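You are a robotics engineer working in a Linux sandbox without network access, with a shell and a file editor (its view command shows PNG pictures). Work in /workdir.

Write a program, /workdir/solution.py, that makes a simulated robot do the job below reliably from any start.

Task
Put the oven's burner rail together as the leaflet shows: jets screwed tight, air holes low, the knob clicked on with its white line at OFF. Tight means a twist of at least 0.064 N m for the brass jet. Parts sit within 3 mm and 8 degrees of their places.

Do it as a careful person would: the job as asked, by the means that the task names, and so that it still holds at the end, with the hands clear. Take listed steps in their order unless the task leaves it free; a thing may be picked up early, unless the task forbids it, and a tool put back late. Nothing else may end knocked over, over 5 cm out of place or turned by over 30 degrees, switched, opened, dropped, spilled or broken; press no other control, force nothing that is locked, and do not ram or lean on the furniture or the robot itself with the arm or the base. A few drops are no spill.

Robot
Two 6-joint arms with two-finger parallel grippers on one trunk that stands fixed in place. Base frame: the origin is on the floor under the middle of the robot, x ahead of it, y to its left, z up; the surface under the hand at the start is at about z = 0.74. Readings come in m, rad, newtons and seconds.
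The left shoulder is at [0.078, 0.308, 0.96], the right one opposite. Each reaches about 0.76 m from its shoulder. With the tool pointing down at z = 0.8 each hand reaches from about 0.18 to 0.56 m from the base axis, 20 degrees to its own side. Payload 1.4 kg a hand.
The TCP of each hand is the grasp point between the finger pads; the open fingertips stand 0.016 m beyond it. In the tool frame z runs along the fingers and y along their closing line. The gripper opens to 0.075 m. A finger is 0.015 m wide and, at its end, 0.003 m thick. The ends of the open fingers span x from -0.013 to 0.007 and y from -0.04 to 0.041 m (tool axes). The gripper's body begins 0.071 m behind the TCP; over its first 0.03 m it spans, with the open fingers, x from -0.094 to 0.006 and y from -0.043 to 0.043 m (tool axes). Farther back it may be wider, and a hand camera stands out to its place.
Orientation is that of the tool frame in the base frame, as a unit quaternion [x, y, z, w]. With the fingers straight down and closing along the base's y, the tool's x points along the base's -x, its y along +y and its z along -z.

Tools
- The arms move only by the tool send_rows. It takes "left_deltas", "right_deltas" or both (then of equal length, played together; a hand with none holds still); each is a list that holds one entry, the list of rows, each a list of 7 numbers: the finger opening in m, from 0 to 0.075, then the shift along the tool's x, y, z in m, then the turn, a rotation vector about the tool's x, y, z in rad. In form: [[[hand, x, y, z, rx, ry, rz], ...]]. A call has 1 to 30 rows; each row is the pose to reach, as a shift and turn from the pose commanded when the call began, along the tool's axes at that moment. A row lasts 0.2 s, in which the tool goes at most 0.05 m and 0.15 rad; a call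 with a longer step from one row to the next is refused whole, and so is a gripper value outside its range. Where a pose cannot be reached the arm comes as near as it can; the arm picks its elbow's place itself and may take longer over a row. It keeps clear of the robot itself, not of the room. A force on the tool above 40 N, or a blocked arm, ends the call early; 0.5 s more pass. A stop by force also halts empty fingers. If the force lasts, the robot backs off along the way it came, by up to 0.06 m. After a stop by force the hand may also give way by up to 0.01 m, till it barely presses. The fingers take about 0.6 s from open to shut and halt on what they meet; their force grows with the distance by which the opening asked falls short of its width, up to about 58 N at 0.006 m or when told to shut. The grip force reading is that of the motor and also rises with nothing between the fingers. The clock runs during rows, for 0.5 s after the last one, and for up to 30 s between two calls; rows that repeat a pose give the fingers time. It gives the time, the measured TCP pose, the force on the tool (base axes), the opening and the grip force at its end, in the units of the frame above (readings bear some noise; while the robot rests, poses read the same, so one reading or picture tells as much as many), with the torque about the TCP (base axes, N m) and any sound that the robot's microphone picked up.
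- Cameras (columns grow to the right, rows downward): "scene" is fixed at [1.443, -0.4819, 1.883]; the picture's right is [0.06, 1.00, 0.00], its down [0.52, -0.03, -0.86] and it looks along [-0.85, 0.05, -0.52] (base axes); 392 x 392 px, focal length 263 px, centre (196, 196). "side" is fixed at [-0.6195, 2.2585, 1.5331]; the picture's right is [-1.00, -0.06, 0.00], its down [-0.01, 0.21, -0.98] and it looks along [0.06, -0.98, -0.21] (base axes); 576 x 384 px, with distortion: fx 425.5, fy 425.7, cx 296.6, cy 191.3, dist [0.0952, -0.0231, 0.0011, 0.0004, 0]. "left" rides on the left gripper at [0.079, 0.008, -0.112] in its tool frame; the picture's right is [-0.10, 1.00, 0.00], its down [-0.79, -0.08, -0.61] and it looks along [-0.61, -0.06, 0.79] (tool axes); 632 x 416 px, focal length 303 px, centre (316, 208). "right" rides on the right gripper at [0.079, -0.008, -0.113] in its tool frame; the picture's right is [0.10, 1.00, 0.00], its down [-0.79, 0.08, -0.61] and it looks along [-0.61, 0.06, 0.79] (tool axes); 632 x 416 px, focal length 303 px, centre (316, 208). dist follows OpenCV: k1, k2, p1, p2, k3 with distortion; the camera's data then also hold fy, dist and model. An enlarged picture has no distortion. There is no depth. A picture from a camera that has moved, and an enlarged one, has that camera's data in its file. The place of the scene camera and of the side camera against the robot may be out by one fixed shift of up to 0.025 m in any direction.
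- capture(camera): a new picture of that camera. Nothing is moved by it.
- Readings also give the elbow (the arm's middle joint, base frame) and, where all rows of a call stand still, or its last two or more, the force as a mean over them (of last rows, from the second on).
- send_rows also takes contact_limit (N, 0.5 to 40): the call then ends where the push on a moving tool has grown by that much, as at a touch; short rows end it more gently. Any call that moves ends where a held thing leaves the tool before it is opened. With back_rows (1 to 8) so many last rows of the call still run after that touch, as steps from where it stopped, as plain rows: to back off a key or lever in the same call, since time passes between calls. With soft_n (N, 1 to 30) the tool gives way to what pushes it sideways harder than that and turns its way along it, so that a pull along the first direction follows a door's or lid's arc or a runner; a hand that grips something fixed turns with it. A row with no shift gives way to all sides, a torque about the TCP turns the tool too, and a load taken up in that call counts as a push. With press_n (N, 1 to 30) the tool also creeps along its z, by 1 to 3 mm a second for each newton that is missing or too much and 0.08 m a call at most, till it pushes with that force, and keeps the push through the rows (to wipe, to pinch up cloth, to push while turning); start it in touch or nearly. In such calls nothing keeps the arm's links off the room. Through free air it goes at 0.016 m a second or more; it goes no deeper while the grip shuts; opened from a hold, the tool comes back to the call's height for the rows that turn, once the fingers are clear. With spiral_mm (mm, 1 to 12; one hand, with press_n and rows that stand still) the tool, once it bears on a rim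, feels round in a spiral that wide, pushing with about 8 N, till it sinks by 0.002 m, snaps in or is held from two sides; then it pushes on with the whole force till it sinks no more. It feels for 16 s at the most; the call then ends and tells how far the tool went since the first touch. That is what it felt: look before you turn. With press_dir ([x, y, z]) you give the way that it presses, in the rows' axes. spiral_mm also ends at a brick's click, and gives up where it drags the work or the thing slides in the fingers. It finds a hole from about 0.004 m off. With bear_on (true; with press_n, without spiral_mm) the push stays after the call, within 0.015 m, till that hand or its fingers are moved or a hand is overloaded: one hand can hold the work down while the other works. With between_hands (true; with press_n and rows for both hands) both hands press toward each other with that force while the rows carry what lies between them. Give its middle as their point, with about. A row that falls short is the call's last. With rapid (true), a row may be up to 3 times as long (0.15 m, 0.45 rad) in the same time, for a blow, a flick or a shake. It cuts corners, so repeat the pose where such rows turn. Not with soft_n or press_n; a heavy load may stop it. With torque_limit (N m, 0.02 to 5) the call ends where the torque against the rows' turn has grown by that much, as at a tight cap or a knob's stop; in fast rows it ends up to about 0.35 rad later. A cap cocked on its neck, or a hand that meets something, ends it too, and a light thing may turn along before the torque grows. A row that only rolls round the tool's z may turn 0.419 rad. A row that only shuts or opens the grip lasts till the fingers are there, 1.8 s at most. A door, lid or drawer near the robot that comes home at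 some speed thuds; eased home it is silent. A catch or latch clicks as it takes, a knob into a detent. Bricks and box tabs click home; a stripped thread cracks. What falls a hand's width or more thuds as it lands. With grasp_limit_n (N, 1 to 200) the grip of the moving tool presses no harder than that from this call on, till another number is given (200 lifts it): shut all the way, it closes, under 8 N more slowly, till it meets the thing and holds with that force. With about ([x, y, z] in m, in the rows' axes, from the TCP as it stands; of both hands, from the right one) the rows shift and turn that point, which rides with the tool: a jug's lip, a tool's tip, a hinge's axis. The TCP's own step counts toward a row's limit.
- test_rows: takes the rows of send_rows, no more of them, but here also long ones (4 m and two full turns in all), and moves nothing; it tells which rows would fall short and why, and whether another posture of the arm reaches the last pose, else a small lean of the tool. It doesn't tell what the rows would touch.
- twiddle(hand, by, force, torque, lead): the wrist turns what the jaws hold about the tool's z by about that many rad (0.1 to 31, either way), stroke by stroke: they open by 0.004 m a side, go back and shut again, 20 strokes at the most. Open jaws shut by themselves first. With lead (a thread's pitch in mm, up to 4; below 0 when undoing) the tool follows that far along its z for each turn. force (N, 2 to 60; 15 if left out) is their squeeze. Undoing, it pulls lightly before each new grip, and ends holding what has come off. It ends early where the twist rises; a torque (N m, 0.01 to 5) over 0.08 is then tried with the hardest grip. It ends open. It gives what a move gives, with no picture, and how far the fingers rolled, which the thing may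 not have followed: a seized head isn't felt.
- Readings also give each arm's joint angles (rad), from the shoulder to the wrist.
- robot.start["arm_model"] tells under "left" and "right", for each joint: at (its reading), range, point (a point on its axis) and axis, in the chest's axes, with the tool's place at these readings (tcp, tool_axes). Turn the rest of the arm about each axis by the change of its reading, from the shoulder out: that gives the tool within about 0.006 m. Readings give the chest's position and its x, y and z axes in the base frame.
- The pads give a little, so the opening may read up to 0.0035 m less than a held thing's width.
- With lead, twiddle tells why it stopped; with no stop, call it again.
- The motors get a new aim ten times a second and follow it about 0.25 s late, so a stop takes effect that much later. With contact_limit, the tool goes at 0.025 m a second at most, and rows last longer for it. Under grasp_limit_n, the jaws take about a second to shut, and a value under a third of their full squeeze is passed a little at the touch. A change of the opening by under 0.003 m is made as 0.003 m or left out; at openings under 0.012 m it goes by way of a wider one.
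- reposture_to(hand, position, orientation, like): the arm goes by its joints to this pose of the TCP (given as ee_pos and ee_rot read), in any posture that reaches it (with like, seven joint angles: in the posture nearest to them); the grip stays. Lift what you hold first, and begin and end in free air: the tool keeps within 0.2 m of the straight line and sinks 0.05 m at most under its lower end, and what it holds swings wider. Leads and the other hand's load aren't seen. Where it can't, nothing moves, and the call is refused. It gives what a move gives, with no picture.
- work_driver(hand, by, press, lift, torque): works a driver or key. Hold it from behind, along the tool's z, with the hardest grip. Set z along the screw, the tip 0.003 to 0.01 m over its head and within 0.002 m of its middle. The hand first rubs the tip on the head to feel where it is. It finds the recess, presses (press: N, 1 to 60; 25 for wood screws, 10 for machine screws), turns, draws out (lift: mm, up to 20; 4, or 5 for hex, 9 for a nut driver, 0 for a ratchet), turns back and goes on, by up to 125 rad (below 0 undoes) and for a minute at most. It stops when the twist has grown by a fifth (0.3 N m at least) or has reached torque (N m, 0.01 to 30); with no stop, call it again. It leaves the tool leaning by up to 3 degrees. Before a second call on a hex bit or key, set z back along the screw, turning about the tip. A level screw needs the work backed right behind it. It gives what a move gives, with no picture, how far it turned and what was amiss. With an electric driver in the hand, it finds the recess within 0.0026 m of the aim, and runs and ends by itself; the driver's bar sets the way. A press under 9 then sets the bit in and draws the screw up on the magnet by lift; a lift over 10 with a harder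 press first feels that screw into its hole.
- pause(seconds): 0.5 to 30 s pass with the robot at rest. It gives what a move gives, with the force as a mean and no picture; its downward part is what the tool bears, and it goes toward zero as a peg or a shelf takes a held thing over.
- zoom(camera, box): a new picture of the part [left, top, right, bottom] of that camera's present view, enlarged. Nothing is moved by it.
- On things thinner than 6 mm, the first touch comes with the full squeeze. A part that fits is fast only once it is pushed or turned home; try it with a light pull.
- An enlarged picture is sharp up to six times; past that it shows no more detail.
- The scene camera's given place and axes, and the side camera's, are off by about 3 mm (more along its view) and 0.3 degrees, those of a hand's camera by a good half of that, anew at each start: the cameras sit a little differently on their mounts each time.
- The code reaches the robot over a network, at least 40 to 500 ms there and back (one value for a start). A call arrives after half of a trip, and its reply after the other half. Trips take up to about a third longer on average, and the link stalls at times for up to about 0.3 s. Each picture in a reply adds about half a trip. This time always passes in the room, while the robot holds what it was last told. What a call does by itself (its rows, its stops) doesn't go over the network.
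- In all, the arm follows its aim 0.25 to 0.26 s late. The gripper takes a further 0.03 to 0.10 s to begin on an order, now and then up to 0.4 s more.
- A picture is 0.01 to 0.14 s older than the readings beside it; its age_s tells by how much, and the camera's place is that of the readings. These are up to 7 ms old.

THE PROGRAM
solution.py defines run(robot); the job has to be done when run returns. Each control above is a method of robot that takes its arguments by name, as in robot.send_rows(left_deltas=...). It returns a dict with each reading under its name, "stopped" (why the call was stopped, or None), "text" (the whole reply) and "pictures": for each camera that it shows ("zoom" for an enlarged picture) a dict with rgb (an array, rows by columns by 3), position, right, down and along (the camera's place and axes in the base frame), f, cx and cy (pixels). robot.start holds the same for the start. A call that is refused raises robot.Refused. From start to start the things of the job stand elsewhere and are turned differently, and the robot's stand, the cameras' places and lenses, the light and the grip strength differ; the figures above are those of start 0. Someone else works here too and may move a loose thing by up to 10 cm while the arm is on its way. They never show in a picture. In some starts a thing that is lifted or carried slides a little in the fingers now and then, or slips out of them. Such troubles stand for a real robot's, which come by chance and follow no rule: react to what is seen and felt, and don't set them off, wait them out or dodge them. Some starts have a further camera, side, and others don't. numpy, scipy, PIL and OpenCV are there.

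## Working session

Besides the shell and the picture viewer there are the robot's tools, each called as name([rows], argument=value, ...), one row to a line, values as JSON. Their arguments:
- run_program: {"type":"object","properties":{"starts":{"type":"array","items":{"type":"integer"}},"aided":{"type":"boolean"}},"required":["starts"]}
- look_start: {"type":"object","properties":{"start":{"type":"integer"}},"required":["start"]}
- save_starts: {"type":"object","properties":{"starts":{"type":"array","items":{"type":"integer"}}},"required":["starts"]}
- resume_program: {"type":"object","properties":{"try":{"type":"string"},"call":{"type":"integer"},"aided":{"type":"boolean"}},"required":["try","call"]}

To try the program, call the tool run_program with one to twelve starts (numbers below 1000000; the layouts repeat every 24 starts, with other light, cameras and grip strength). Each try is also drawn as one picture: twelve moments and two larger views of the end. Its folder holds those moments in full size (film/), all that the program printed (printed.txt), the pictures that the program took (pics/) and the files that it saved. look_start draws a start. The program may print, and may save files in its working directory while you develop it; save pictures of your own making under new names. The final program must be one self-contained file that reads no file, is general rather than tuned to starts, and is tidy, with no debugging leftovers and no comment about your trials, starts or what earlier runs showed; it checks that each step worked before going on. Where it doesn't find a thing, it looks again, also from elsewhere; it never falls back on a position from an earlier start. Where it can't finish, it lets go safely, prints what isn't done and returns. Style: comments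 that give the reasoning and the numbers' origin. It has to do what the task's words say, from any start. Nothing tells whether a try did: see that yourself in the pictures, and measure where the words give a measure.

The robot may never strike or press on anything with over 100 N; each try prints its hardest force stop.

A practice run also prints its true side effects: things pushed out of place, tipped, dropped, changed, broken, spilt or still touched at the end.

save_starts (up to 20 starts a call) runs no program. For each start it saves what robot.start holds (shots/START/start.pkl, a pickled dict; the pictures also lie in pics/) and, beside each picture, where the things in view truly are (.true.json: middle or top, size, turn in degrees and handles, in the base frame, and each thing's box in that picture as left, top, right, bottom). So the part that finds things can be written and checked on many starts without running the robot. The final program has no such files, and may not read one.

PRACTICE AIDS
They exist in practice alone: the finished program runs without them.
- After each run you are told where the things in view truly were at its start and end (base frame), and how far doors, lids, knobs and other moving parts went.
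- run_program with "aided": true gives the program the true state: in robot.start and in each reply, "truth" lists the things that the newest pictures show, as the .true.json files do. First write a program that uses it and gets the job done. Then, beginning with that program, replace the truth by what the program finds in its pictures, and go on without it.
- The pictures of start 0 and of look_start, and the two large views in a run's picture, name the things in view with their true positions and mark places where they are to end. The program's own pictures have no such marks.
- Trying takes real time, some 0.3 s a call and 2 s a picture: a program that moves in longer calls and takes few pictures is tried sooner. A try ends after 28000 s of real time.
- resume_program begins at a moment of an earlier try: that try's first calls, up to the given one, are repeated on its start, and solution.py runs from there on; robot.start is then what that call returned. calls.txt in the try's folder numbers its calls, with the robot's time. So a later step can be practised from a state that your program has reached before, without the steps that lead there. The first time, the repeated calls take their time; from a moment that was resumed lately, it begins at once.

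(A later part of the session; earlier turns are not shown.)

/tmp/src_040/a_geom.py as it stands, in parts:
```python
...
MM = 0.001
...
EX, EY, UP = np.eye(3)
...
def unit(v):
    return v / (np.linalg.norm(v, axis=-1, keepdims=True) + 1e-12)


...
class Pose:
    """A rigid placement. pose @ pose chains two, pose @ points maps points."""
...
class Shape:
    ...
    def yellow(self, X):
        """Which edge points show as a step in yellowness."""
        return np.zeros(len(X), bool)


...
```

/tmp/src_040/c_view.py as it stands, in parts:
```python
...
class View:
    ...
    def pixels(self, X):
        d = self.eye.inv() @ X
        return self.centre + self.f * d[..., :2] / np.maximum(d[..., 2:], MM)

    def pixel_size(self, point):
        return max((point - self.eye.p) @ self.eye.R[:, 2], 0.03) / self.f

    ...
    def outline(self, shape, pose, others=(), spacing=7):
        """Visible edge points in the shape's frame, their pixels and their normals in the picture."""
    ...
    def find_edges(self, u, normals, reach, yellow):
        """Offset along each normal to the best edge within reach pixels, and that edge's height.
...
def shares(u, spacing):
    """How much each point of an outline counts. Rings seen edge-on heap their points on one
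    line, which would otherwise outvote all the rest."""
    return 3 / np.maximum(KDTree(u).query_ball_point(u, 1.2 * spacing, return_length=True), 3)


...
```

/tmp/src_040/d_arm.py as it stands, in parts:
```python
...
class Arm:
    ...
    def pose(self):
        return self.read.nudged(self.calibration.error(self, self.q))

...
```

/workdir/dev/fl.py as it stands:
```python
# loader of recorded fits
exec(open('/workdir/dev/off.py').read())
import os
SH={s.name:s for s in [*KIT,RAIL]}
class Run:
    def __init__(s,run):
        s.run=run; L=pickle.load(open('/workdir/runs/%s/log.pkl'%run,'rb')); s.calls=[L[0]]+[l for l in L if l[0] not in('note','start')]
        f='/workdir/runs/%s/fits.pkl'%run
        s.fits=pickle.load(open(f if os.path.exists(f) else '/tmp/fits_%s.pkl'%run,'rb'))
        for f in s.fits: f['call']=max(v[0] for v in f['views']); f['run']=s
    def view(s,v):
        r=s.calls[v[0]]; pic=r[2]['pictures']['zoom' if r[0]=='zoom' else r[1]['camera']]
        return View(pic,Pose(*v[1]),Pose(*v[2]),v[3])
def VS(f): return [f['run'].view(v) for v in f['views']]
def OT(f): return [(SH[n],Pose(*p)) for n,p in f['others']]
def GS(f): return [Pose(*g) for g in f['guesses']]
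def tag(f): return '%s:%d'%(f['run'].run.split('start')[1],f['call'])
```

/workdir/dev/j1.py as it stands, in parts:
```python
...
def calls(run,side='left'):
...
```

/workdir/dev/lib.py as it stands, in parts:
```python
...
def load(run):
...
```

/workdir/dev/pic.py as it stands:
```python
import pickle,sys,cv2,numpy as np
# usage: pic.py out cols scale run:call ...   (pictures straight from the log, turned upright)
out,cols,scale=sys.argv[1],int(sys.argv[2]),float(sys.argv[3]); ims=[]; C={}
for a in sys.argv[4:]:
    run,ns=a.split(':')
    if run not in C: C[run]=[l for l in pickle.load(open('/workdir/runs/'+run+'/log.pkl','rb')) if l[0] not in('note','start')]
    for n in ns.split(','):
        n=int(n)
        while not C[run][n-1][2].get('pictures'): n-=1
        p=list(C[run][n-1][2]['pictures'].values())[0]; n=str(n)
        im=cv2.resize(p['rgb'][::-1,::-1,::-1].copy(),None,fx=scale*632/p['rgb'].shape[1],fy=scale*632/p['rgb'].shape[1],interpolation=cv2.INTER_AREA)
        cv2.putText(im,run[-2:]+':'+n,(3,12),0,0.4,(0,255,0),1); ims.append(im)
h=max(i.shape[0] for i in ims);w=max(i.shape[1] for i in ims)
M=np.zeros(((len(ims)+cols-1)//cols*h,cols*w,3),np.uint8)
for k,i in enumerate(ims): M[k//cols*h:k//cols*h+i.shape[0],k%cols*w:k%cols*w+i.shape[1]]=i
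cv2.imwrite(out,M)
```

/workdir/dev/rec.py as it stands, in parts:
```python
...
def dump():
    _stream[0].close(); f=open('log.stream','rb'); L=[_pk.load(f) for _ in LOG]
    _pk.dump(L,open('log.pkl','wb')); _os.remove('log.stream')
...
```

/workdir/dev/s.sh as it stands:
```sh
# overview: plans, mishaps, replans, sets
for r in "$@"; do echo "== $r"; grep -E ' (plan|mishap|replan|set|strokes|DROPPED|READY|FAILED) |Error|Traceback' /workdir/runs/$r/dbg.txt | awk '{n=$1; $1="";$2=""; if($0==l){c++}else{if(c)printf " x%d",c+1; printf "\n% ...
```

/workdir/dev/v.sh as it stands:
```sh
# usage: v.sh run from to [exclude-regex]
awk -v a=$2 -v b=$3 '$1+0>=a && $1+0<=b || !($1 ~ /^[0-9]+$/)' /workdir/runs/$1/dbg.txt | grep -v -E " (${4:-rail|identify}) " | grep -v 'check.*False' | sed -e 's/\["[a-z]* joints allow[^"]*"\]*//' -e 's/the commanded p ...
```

```bash
cd /workdir; T=70 sh dev/s.sh 040_start155 | cut -c1-130 | head -38 | tail -22; W=150 sh dev/v.sh 040_start155 440 660 'rail|vote|settle|base' | awk '!($3=="identify" && $5<0.45)' | head -120
```

```text
317 plan L brje [376,361,762] az30 t10 w18
347 strokes L [458,64,803] az74 t-0 .. [458,61,803] az-80 t-0
402 plan L lomitu [532,181,805] az-0 t20 w25
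414 mishap stopped in row 6 (L hand): the held thing left the tool; the commanded pose is now the me
420 plan L lomitu [291,349,808] az-0 t-0 w25
452 plan L shmitu [278,190,786] az-45 t-0 w25
458 plan L shmitu [278,189,789] az-0 t-0 w25
490 plan L lomitu [446,189,808] az-88 t10 w25
504 plan L lomitu [449,201,803] az-89 t10 w25
516 plan L lomitu [426,199,803] az-89 t10 w25
520 replan [-0. 0. -0.] [-0. -0. 0.]
520 plan L lomitu [425,199,799] az-89 t10 w25
526 replan [ 0. 0. -0.] [-0. -0. 0.]
526 mishap no hand can get at the long mixer tube
535 plan L lomitu [454,148,845] az15 t20 w25
541 replan [0. 0. 0.] [0. 0. 0.]
546 plan L lomitu [447,181,808] az92 t20 w25
567 plan L lomitu [447,185,808] az91 t20 w25
582 plan L lomitu [524,235,762] az29 t20 w25
595 plan L lomitu [530,229,764] az48 t-0 w25
607 set [340,379,770] az15 t10 el0
616 plan L lomitu [347,385,760] az14 t-32 w25
441 1172s hold 0.76 change [-0.0,-0.0,-0.0] [0.1,-0.0,-0.0] at [2.2,-0.4,65.0]
444 1186s at [-1.7,-0.4,1.8] [-0.4,0.1,-0.2] F[-1.8,0.3,-2.3] T[-0.03,0.01,0.01] op24.5  
447 1187s hold 0.70 change [-0.1,-0.1,0.4] [0.1,0.1,-0.0] at [2.1,-0.4,65.4]
447 1187s seated first mixer tube [-0.5,0.2,1.5]
452 1194s standing first mixer tube 0.84 [-0.6,0.1,2.6] [0.2,-0.5,0.0] true[457.0,240.0,815.0] y35 t0
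452 1194s plan left shmitu [278.9,190.9,786.6] az-45 t-0 w25
455 1202s check shmitu 0.78 n171 [277.4,190.8,767.2] el90 (True,) true[279.0,194.0,765.0] y-139 t0
458 1207s check shmitu 0.80 n171 [277.4,189.4,767.8] el89 (True,) true[279.0,194.0,765.0] y-139 t0
458 1207s plan left shmitu [278.4,189.4,789.8] az-0 t-0 w25
464 1220s check shmitu 0.73 n169 [277.1,190.7,766.6] el90 (True,) true[279.0,194.0,765.0] y-139 t0
467 1228s grip 23.8 38.3
471 1235s hold 0.74 change [0.6,0.6,-0.2] [-0.3,0.2,0.0] at [2.0,-0.3,47.2]
475 1241s hold 0.76 change [0.1,0.0,-0.1] [0.1,-0.0,0.0] at [2.0,-0.3,47.1]
479 1249s hold 0.76 change [-0.1,-0.1,0.2] [0.1,0.0,-0.0] at [1.9,-0.3,47.3]
482 1263s at [-0.1,0.1,1.5] [-0.2,-0.0,0.2] F[-4.1,2.0,-1.9] T[0.01,-0.04,0.01] op23.8  
485 1265s hold 0.73 change [-0.2,0.1,-0.0] [-0.1,-0.2,0.0] at [1.8,-0.3,47.3]
485 1265s seated middle mixer tube [-0.7,-0.1,1.7]
490 1271s standing middle mixer tube 0.77 [-0.6,-0.1,2.3] [-0.1,-0.5,0.0] true[459.0,154.0,803.0] y150 t0
490 1271s plan left lomitu [446.8,189.8,808.6] az-88 t10 w25
493 1292s check lomitu 0.70 n146 [443.2,207.8,802.3] el1 (True,) true[457.0,240.0,815.0] y35 t0
496 1298s check lomitu 0.77 n109 [447.8,193.5,798.4] el1 (True,) true[457.0,240.0,815.0] y35 t0
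499 1304s check lomitu 0.45 n117 [449.0,212.8,797.5] el1 (True,) true[457.0,240.0,815.0] y35 t0
503 1310s identify lomitu 0.90 n99 [455.3,232.1,817.8] el89  true[457.0,240.0,815.0] y35 t0
504 1310s identify lomitu 0.78 n98 [449.3,183.7,792.0] el0  true[457.0,240.0,815.0] y35 t0
504 1310s plan left lomitu [449.0,201.9,803.2] az-89 t10 w25
507 1330s check lomitu 0.77 n120 [448.8,183.0,792.8] el0 (True,) true[457.0,240.0,815.0] y35 t0
510 1336s check lomitu 0.71 n114 [447.8,182.4,797.2] el0 (True,) true[457.0,240.0,815.0] y35 t0
513 1343s check lomitu 0.56 n86 [447.0,201.0,797.5] el0 (True,) true[457.0,240.0,815.0] y35 t0
516 1351s check lomitu 0.57 n165 [426.1,198.3,792.8] el0 (True,) true[457.0,240.0,815.0] y35 t0
516 1351s plan left lomitu [426.1,199.5,803.9] az-89 t10 w25
520 1364s replan [-0.  0. -0.] [-0. -0.  0.]
520 1364s plan left lomitu [425.7,199.7,799.1] az-89 t10 w25
526 1381s check lomitu 0.68 n139 [425.2,227.1,781.1] el-0 (True,) true[457.0,240.0,815.0] y35 t0
526 1381s replan [ 0.  0. -0.] [-0. -0.  0.]
526 1381s mishap no hand can get at the long mixer tube
531 1390s identify lomitu 0.82 n106 [455.5,234.8,817.5] el89  true[457.0,240.0,815.0] y35 t0
532 1390s identify lomitu 0.49 n131 [446.2,171.6,793.9] el1  true[457.0,240.0,815.0] y35 t0
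533 1390s identify lomitu 0.45 n119 [444.1,99.1,799.0] el1  true[457.0,240.0,815.0] y35 t0
534 1390s identify lomitu 0.83 n108 [455.7,234.8,817.4] el89  true[457.0,240.0,815.0] y35 t0
535 1390s identify lomitu 0.63 n65 [457.4,148.9,816.8] el90  true[457.0,240.0,815.0] y35 t0
535 1390s plan left lomitu [454.8,148.1,845.1] az15 t20 w25
541 1408s check lomitu 0.40 n168 [441.8,142.9,809.7] el89 (True,) true[457.0,240.0,815.0] y35 t0
541 1408s replan [0. 0. 0.] [0. 0. 0.]
546 1413s identify lomitu 0.75 n83 [447.2,201.6,797.6] el1  true[457.0,240.0,815.0] y35 t0
546 1413s plan left lomitu [447.7,181.5,808.2] az92 t20 w25
549 1424s check lomitu 0.74 n106 [447.8,207.3,794.3] el0 (True,) true[457.0,240.0,815.0] y35 t0
552 1429s check lomitu 0.74 n119 [447.0,194.9,799.2] el1 (True,) true[457.0,240.0,815.0] y35 t0
555 1436s check lomitu 0.44 n130 [449.0,210.8,797.0] el1 (True,) true[457.0,240.0,815.0] y35 t0
559 1441s identify lomitu 0.89 n104 [455.2,232.4,817.8] el89  true[457.0,240.0,815.0] y35 t0
560 1441s identify lomitu 0.86 n120 [455.2,232.4,817.8] el89  true[457.0,240.0,815.0] y35 t0
567 1452s identify lomitu 0.74 n123 [447.9,171.0,797.4] el1  true[457.0,240.0,815.0] y35 t0
567 1452s plan left lomitu [447.6,185.9,808.3] az91 t20 w25
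570 1465s check lomitu 0.80 n137 [447.4,181.6,795.3] el0 (True,) true[457.0,240.0,815.0] y35 t0
573 1470s check lomitu 0.67 n146 [447.4,168.0,798.2] el1 (True,) true[457.0,240.0,815.0] y35 t0
576 1477s check lomitu 0.33 n132 [454.7,161.5,800.3] el1 (True,) true[457.0,240.0,815.0] y35 t0
580 1482s identify lomitu 0.46 n134 [398.3,96.3,781.4] el0  true[457.0,240.0,815.0] y35 t0
581 1482s identify lomitu 0.87 n112 [455.0,231.9,817.8] el89  true[457.0,240.0,815.0] y35 t0
582 1482s identify lomitu 0.62 n51 [511.5,228.0,752.3] el-0  true[530.0,236.0,753.0] y-62 t90
582 1482s plan left lomitu [524.5,235.3,762.9] az29 t20 w25
585 1494s check lomitu 0.62 n57 [524.5,226.9,755.8] el0 (True,) true[530.0,236.0,753.0] y-62 t90
588 1500s check lomitu 0.65 n159 [530.4,229.0,755.9] el1 (True,) true[530.0,236.0,753.0] y-62 t90
592 1510s check lomitu 0.81 n161 [529.5,230.6,753.1] el0 (True,) true[530.0,236.0,753.0] y-62 t90
595 1517s check lomitu 0.76 n152 [529.4,228.0,753.0] el0 (True,) true[530.0,236.0,753.0] y-62 t90
595 1517s plan left lomitu [530.7,229.1,764.0] az48 t-0 w25
601 1533s check lomitu 0.75 n164 [529.8,227.0,755.1] el-2 (True,) true[530.0,236.0,753.0] y-62 t90
606 1547s grip 23.4 37.3
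607 1549s set [340.3,379.5,770.2] az15 t10 el0
611 1562s hold 0.53 change [-0.4,-1.0,5.7] [0.1,-2.8,-0.3] at [39.5,-0.4,16.8]
612 1567s at [-0.7,0.6,1.0] [0.1,-0.1,-0.2] F[-2.6,-0.6,0.5] T[0.0,0.01,-0.06] op20.9  
616 1571s check lomitu 0.50 n161 [340.1,383.8,751.5] el1 (True,) true[336.0,389.0,753.0] y-75 t90
616 1571s plan left lomitu [347.2,385.6,760.2] az14 t-32 w25
622 1596s check lomitu 0.77 n114 [336.0,384.4,754.1] el1 (True,) true[336.0,389.0,753.0] y-75 t90
625 1606s grip 24.1 34.2
627 1609s mishap stopped in row 3 (left hand): the held thing left the tool; 
633 1616s identify lomitu 0.69 n88 [483.3,504.0,750.7] el0  true[339.0,387.0,753.0] y-75 t90
633 1616s plan left lomitu [500.0,503.8,761.8] az-1 t10 w25
636 1638s check lomitu 0.59 n159 [501.0,502.2,764.8] el1 (True,) true[339.0,387.0,753.0] y-75 t90
639 1644s check lomitu 0.72 n117 [479.7,502.7,752.7] el-0 (True,) true[339.0,387.0,753.0] y-75 t90
642 1650s check lomitu 0.64 n159 [502.7,513.5,765.1] el1 (True,) true[339.0,387.0,753.0] y-75 t90
645 1659s check lomitu 0.75 n155 [504.2,508.5,761.5] el0 (True,) true[339.0,387.0,753.0] y-75 t90
645 1659s plan left lomitu [484.0,508.9,772.2] az-1 t20 w25
651 1688s check lomitu 0.58 n160 [506.9,506.8,759.9] el-0 (True,) true[339.0,387.0,753.0] y-75 t90
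654 1696s grip 0.0 0.1
656 1699s mishap the fingers didn't close on the long mixer tube as planned
657 1700s plan left lomitu [484.0,507.2,769.6] az-1 t35 w25
660 1717s check lomitu 0.64 n161 [518.2,500.8,767.1] el0 (True,) true[339.0,387.0,753.0] y-75 t90
```

```bash
cd /workdir; grep -E "^(50[89]|51[0-9]|520) " runs/040_start160/calls.txt | cut -c1-60 | tr '\n' ';'; grep -E "^(41[4-9]|420|62[7-9]|63[0-3]) " runs/040_start155/calls.txt | cut -c1-60 | tr '\n' ';'; python3 dev/pic.py /tmp/a.png 3 1 040_start160:513,519 040_start155:419,632,582,633
```

```text
508 1334.5 s reposture_to;509 1335.5 s send_rows;510 1336.8 s send_rows;511 1339.6 s send_rows;512 1340.8 s pause;513 1340.9 s capture;514 1342.5 s zoom;515 1342.9 s zoom;516 1343.3 s zoom;517 1346.8 s send_rows;518 1348.0 s pause;519 1348.0 s capture;520 1349.3 s zoom;414 1120.8 s reposture_to;415 1121.9 s send_rows;416 1123.3 s send_rows;417 1125.4 s send_rows;418 1126.8 s pause;419 1127.1 s capture;420 1129.6 s zoom;627 1608.7 s reposture_to;628 1609.9 s send_rows;629 1611.5 s send_rows;630 1615.0 s send_rows;631 1616.4 s pause;632 1616.6 s capture;633 1618.7 s zoom;
```

View /tmp/a.png

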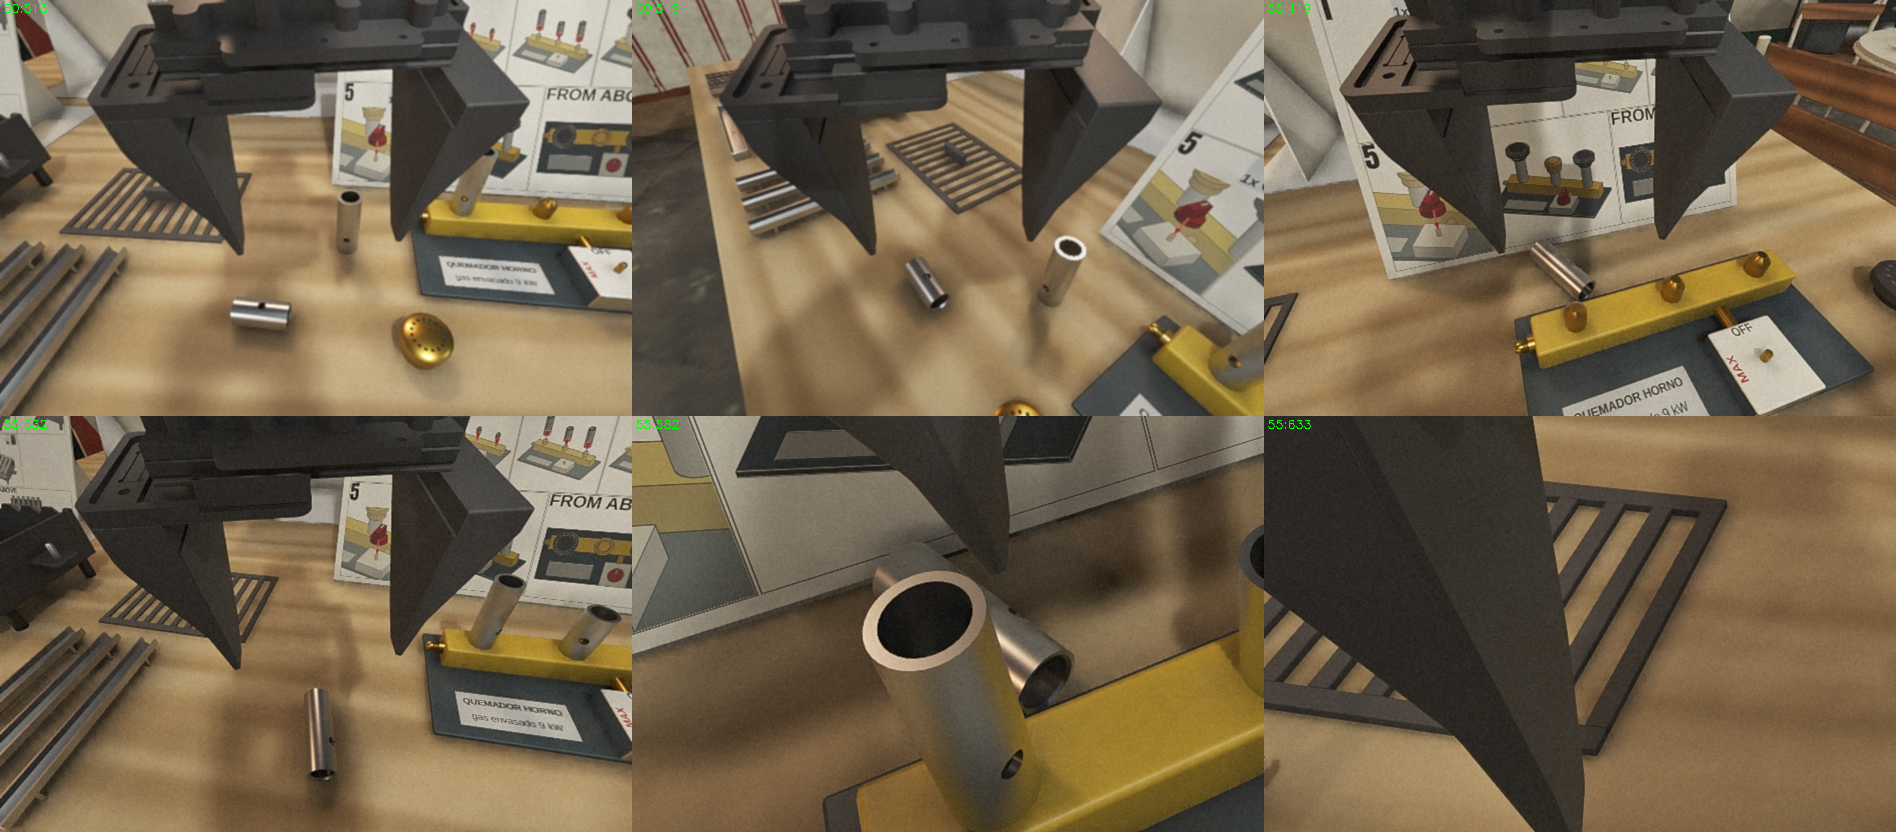

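```bash
cd /workdir; export OMP_NUM_THREADS=1; cat dev/fitrec.py; cat dev/t23.py | head -40; ls runs/*/fits.pkl | cut -d/ -f2 | tr '\n' ' '
```

```text
FITS=[]; _depth=[0]; _look=Arm.look; _locate=locate; _fit=fit
def _P(p): return (p.p,p.R)
def _lk(s,*a):
    v=_look(s,*a); v.call=ncalls(); return v
Arm.look=_lk
def _wrap(f,kind):
    def g(views,shape,guesses,spread,radius,others=(),*more):
        import sys as _s
        _depth[0]+=1
        try: r=f(views,shape,guesses,spread,radius,others,*more)
        finally: _depth[0]-=1
        if not _depth[0] and r.pose is not None:
            fr=_s._getframe(1)
            while fr.f_code.co_name.startswith('<'): fr=fr.f_back
            FITS.append(dict(kind=kind,by=fr.f_code.co_name,views=[(v.call,_P(v.eye),_P(v.hand),v.opening) for v in (views if type(views) is list else [views])],shape=shape.name,
                guesses=[_P(x) for x in (guesses if kind=='locate' else [guesses])],spread=spread,radius=radius,others=[(s.name,_P(p)) for s,p in others],pose=_P(r.pose),match=r.match,count=r.count))
        return r
    return g
locate=_wrap(_locate,'locate'); fit=_wrap(_fit,'fit')
import re,sys,glob,collections,numpy as np
D=collections.defaultdict(list)
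for f in sorted(sum((glob.glob('/workdir/runs/%s_*/dbg.txt'%r) for r in sys.argv[1:]),[])):
    seen=set()
    for l in open(f):
        m=re.match(r'(\d+) \d+s (identify|check) (\w+) (-?[\d.]+) n(\d+) (\[.*?\]) el(-?\d+) (\S*) true(\[.*?\]) y\S+ t(\d+)',l)
        if not m: continue
        p,t=np.array(eval(m[6])),np.array(eval(m[9])); ok=np.linalg.norm(p-t)<22
        kind=m[2] if m[2]=='identify' else 'close' if 'True' in m[8] else 'far'
        key=(kind,m[3],ok,tuple(np.round(p/30)))
        if not ok and key in seen: continue
        seen.add(key); D[kind,m[3],ok].append((float(m[4]),int(m[5]),f.split('/')[-2][-2:]+':'+m[1]))
for kind in('identify','close','far'):
  for s in('brje','lomitu','shmitu','labuhe','smbuhe','gakn'):
    T=sorted(D[kind,s,True]); F=sorted(D[kind,s,False])[::-1]
    if T: print(kind,s,'true n%d'%len(T),'low',[x[0] for x in T[:6]],'med',T[len(T)//2][0],'| false n%d'%len(F),[x for x in F[:5] if x[0]>0.42])
032_start55 032_start57 032_start59 032_start62 032_start65 032_start76 033_start62 034_start62 035_start75 035_start78 035_start82 035_start85 035_start87 035_start88 035_start90 035_start92 035_start93 035_start94 036_start101 036_start104 036_start108 036_start110 036_start113 036_start115 036_start74 036_start90 036_start94 036_start95 036_start96 036_start97 037_start120 037_start121 037_start123 037_start127 037_start128 037_start130 037_start135 037_start140 038_start1 038_start29 038_start5 039_start120 039_start121 039_start123 039_start128 039_start130 039_start140 040_start108 040_start147 040_start148 040_start150 040_start151 040_start153 040_start154 040_start155 040_start157 040_start159 040_start160 040_start164 
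```

```bash
cd /workdir; export OMP_NUM_THREADS=1; cat > dev/t40.py <<'E'
exec(open('/workdir/dev/fl.py').read())
import glob
def parts_match(v,shape,pose,others):
    points,u,normals=v.outline(shape,pose,others)
    if len(points)<12: return 0,0,0,0
    off,h=v.find_edges(u,normals,3,shape.yellow(points)); err=np.hypot(.4,.12*MM/v.pixel_size(pose@shape.mid))
    q=h**2/(h**2+.06**2)*np.exp(-.5*(off/(1.5*err))**2); w=shares(u,7)
    ax=unit(v.pixels(pose@(UP*shape.height))-v.pixels(pose.p))
    out=[]
    for z in (0,shape.height):
        m=(abs(points[:,2]-z)<1e-4)&(abs(normals@ax)>.5)
        out+=[np.average(q[m],weights=w[m]) if m.sum()>2 else -1,int(m.sum())]
    return out
res=[]
for run in sys.argv[1:]:
    R=Run(run)
    for f in R.fits:
        if 'tube' not in f['shape'] or f['by'] not in('identify','check','standing') or f['match']<.42: continue
        shape=SH[f['shape']]; pose=Pose(*f['pose']); mid=pose@shape.mid; lying=abs(pose.R[2,2])<.5
        T=[t for l in R.calls[max(1,f['call']-6):f['call']+1] if l[2] for t in l[2].get('truth',[]) if t['name']==shape.name]
        ok=any(np.linalg.norm(t['centre']-mid)<.024 and (t.get('tilt',0)>45)==lying for t in T)
        v=VS(f)[0]
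        res.append((tag(f),f['by'],f['shape'][:1],lying,ok,R.calls[f['call']][0],f['match'],f['count'],*parts_match(v,shape,pose,OT(f))))
pickle.dump(res,open('/tmp/t40_%s.pkl'%os.environ.get('O','1'),'wb'))
E
R=$(ls runs/*/fits.pkl | cut -d/ -f2 | grep -v "^03[89]"); A=$(echo "$R" | awk 'NR%2'); B=$(echo "$R" | awk 'NR%2==0'); (O=1 python3 dev/t40.py $A &  O=2 python3 dev/t40.py $B; wait) 2>&1 | tail -5
python3 - <<'E'
import pickle,numpy as np
res=pickle.load(open('/tmp/t40_1.pkl','rb'))+pickle.load(open('/tmp/t40_2.pkl','rb'))
for lying in (True,False):
  for ok in (True,False):
    r=[x for x in res if x[3]==lying and x[4]==ok]
    print('lying',lying,'ok',ok,len(r))
    key=lambda x:min(a for a in (x[8],x[10]) if a>=0) if max(x[8],x[10])>=0 else -1
    r.sort(key=key,reverse=not ok)
    for x in r[:28 if lying else 22]: print('  ',x[0],x[1][:2],x[2],x[5][:1],'%.2f n%d | %.2f %d %.2f %d'%x[6:],end=';')
    print()
E
```

```text
lying True ok True 21
   65:646 id l z 0.52 n135 | 0.21 15 0.13 52;   155:585 ch l z 0.62 n57 | -1.00 0 0.16 14;   155:616 ch l z 0.50 n161 | 0.36 59 0.79 14;   155:588 ch l z 0.65 n159 | 0.44 61 0.41 15;   155:601 ch l z 0.75 n164 | 0.42 60 0.78 15;   155:598 ch l c 0.66 n68 | 0.43 26 0.48 6;   94:550 ch s z 0.69 n171 | 0.84 19 0.46 70;   94:556 ch s c 0.67 n53 | 0.84 7 0.48 26;   65:649 ch l z 0.69 n154 | 0.78 16 0.50 60;   94:544 ch s z 0.63 n169 | 0.83 20 0.50 78;   65:652 ch l c 0.57 n44 | 0.58 7 0.72 7;   155:619 ch l c 0.65 n44 | 0.86 7 0.59 7;   94:541 id s z 0.70 n141 | 0.79 18 0.61 68;   94:559 ch s z 0.73 n162 | 0.86 19 0.61 77;   155:622 ch l z 0.77 n114 | 0.85 17 0.63 18;   155:595 ch l z 0.76 n152 | 0.88 58 0.63 16;   155:592 ch l z 0.81 n161 | 0.73 15 0.81 59;   65:655 ch l z 0.58 n114 | 0.73 17 0.80 17;   155:582 id l z 0.62 n51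 | 0.86 4 0.84 13;   94:553 ch s z 0.84 n171 | 0.84 72 0.92 19;   94:547 ch s z 0.81 n161 | 0.91 74 0.87 22;
lying True ok False 94
   155:742 id l z 0.55 n84 | 0.57 10 0.69 13;   155:496 ch l z 0.77 n109 | 0.40 30 0.37 10;   155:567 id l z 0.74 n123 | 0.49 52 0.37 14;   155:821 id l z 0.58 n59 | -1.00 0 0.32 15;   65:636 id l z 0.49 n49 | 0.31 12 -1.00 0;   155:580 id l z 0.46 n134 | 0.55 52 0.30 14;   155:420 id l z 0.70 n137 | 0.28 15 0.30 54;   155:745 ch l c 0.45 n68 | 0.27 20 0.36 6;   155:504 id l z 0.78 n98 | 0.29 8 0.25 31;   155:750 id l z 0.56 n133 | 0.91 51 0.25 15;   155:639 ch l z 0.72 n117 | 0.54 27 0.25 16;   155:753 ch l z 0.49 n155 | 0.43 61 0.24 16;   155:570 ch l z 0.80 n137 | 0.24 10 0.49 59;   155:510 ch l z 0.71 n114 | 0.33 25 0.24 17;   155:507 ch l z 0.77 n120 | 0.35 9 0.24 42;   160:577 id l z 0.50 n64 | -1.00 0 0.24 20;   155:552 ch l z 0.74 n119 | 0.29 36 0.24 10;   155:546 id l z 0.75 n83 | 0.33 15 0.23 10;   155:725 id l z 0.64 n66 | -1.00 0 0.23 15;   65:641 id l z 0.42 n95 | 0.23 42 -1.00 2;   155:788 id l z 0.82 n96 | 0.69 14 0.23 16;   155:573 ch l z 0.67 n146 | 0.24 62 0.23 17;   155:774 ch l c 0.53 n61 | 0.22 12 0.37 7;   155:770 ch l z 0.83 n110 | 0.22 17 0.69 16;   155:562 id l z 0.44 n29 | 0.21 13 -1.00 0;   155:806 ch l z 0.48 n169 | 0.26 47 0.21 13;   155:803 ch l c 0.75 n50 | 0.20 4 0.28 7;   155:672 ch l c 0.62 n75 | 0.20 23 0.32 6;
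lying False ok True 1116
   155:423 ch l c 0.59 n62 | 0.13 5 0.85 18;   59:151 ch l c 0.72 n76 | 0.19 7 0.93 25;   130:81 ch s c 0.68 n49 | 0.24 3 0.58 24;   59:19 id l z 0.76 n149 | 0.24 12 0.96 44;   95:487 ch s z 0.73 n171 | 0.24 15 0.88 60;   90:558 ch s z 0.79 n171 | 0.26 17 0.93 69;   85:498 ch s z 0.79 n171 | 0.26 17 0.92 69;   148:525 ch s z 0.76 n171 | 0.29 17 0.92 65;   96:491 ch s z 0.66 n167 | 0.29 15 0.85 59;   96:520 ch s z 0.73 n167 | 0.31 16 0.86 58;   121:85 ch l c 0.70 n48 | 0.97 4 0.31 18;   85:460 ch l c 0.56 n52 | 0.93 4 0.31 22;   140:330 ch l c 0.72 n52 | 0.32 3 0.61 24;   85:351 ch l c 0.51 n47 | 0.32 5 0.42 20;   120:261 ch s z 0.77 n172 | 0.33 16 0.87 65;   148:23 id l z 0.72 n148 | 0.33 12 0.92 46;   65:279 ch s c 0.59 n47 | 0.94 6 0.33 22;   90:473 ch s z 0.74 n171 | 0.33 16 0.88 61;   74:403 ch s z 0.75 n160 | 0.34 5 0.89 65;   74:435 ch l c 0.64 n66 | 0.34 5 0.83 20;   76:577 ch s z 0.68 n167 | 0.34 16 0.81 58;   88:357 ch l c 0.74 n53 | 0.34 3 0.71 23;
lying False ok False 33
   96:453 ch l z 0.86 n160 | 0.90 13 0.94 49;   95:5 id l z 0.82 n150 | 0.92 14 0.83 51;   96:450 ch l c 0.83 n66 | 0.95 5 0.82 20;   160:17 id l z 0.51 n93 | -1.00 0 0.78 39;   95:493 ch s c 0.62 n61 | 0.80 5 0.59 21;   95:332 ch l c 0.82 n50 | 0.96 5 0.58 24;   95:313 ch s c 0.77 n60 | 0.94 6 0.57 24;   120:11 id l z 0.49 n103 | -1.00 2 0.55 51;   95:447 ch l c 0.69 n70 | -1.00 0 0.53 24;   95:352 ch s c 0.71 n61 | 0.93 6 0.51 25;   95:490 ch s z 0.70 n171 | 0.41 16 0.85 60;   95:481 ch s z 0.76 n171 | 0.41 16 0.93 59;   95:484 ch s z 0.67 n168 | 0.40 16 0.85 60;   155:532 id l z 0.45 n99 | 0.32 12 0.54 19;   160:515 id s z 0.50 n80 | -1.00 0 0.32 33;   95:496 ch s z 0.72 n169 | 0.30 17 0.90 63;   155:535 id l z 0.63 n65 | 0.96 12 0.30 12;   101:10 id s z 0.49 n76 |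 -1.00 2 0.25 27;   155:5 id s z 0.47 n119 | 0.17 13 0.41 45;   59:5 id s z 0.49 n118 | 0.17 12 0.42 44;   82:13 id s z 0.45 n115 | 0.16 13 0.36 47;   101:5 id s z 0.45 n118 | 0.15 12 0.31 45;
```

```bash
cd /workdir; for f in runs/03[2-6]_*/dbg.txt runs/040_*/dbg.txt; do awk -v f=$(echo $f | cut -d/ -f2) '/ grip /{g=$2;gc=$1} / plan /{s=$5} /left the tool/{print f,s,"call",$1,"(+"$1-gc")",$2-g"s after grip",$6,$7, "prev:",p} {p=$3}' $f; done; for r in 148 150 151 157 159 164; do echo $r; grep " mishap " runs/040_start$r/dbg.txt | cut -c1-100; done
```

```text
032_start55 brje call 213 (+3) 6s after grip row 5 prev: grip
035_start88 smbuhe call 601 (+3) 6s after grip row 4 prev: grip
035_start94 shmitu call 500 (+3) 6s after grip row 12 prev: grip
036_start110 brje call 437 (+94) 289s after grip row 5 prev: stroke0
036_start110 lomitu call 480 (+2) 3s after grip row 3 prev: grip
036_start110 labuhe call 615 (+3) 5s after grip row 6 prev: grip
036_start90 shmitu call 566 (+3) 5s after grip row 7 prev: grip
036_start96 shmitu call 502 (+2) 4s after grip row 3 prev: grip
036_start96 smbuhe call 636 (+2) 3s after grip row 3 prev: grip
040_start150 brje call 327 (+2) 4s after grip row 3 prev: grip
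040_start151 brje call 318 (+3) 26s after grip row 18 prev: set
040_start151 labuhe call 554 (+3) 6s after grip row 5 prev: grip
040_start153 brje call 70 (+3) 4s after grip row 1 prev: set
040_start155 lomitu call 414 (+3) 5s after grip row 6 prev: grip
040_start155 lomitu call 627 (+2) 3s after grip row 3 prev: grip
040_start159 brje call 76 (+2) 4s after grip row 3 prev: grip
040_start160 shmitu call 508 (+3) 4s after grip row 5 prev: grip
040_start160 smbuhe call 809 (+150) 357s after grip row 14 prev: set
040_start160 smbuhe call 1389 (+3) 8s after grip row 11 prev: set
040_start164 labuhe call 512 (+3) 5s after grip row 7 prev: grip
148
104 258s mishap the first jet didn't go on
150
103 261s mishap the first jet didn't go on
327 975s mishap stopped in row 3 (left hand): the held thing left the tool; the commanded pose is no
151
318 984s mishap stopped in row 18 (left hand): the held thing left the tool; the commanded pose is n
554 1633s mishap stopped in row 5 (left hand): the held thing left the tool; the commanded pose is n
157
106 215s mishap the first jet doesn't show from where it is to be turned
159
76 176s mishap stopped in row 3 (left hand): the held thing left the tool; the commanded pose is now
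349 962s mishap the fingers didn't close on the brass jet as planned
718 1945s mishap the first burner head didn't go on
164
512 1363s mishap stopped in row 7 (left hand): the held thing left the tool; the commanded pose is n
```

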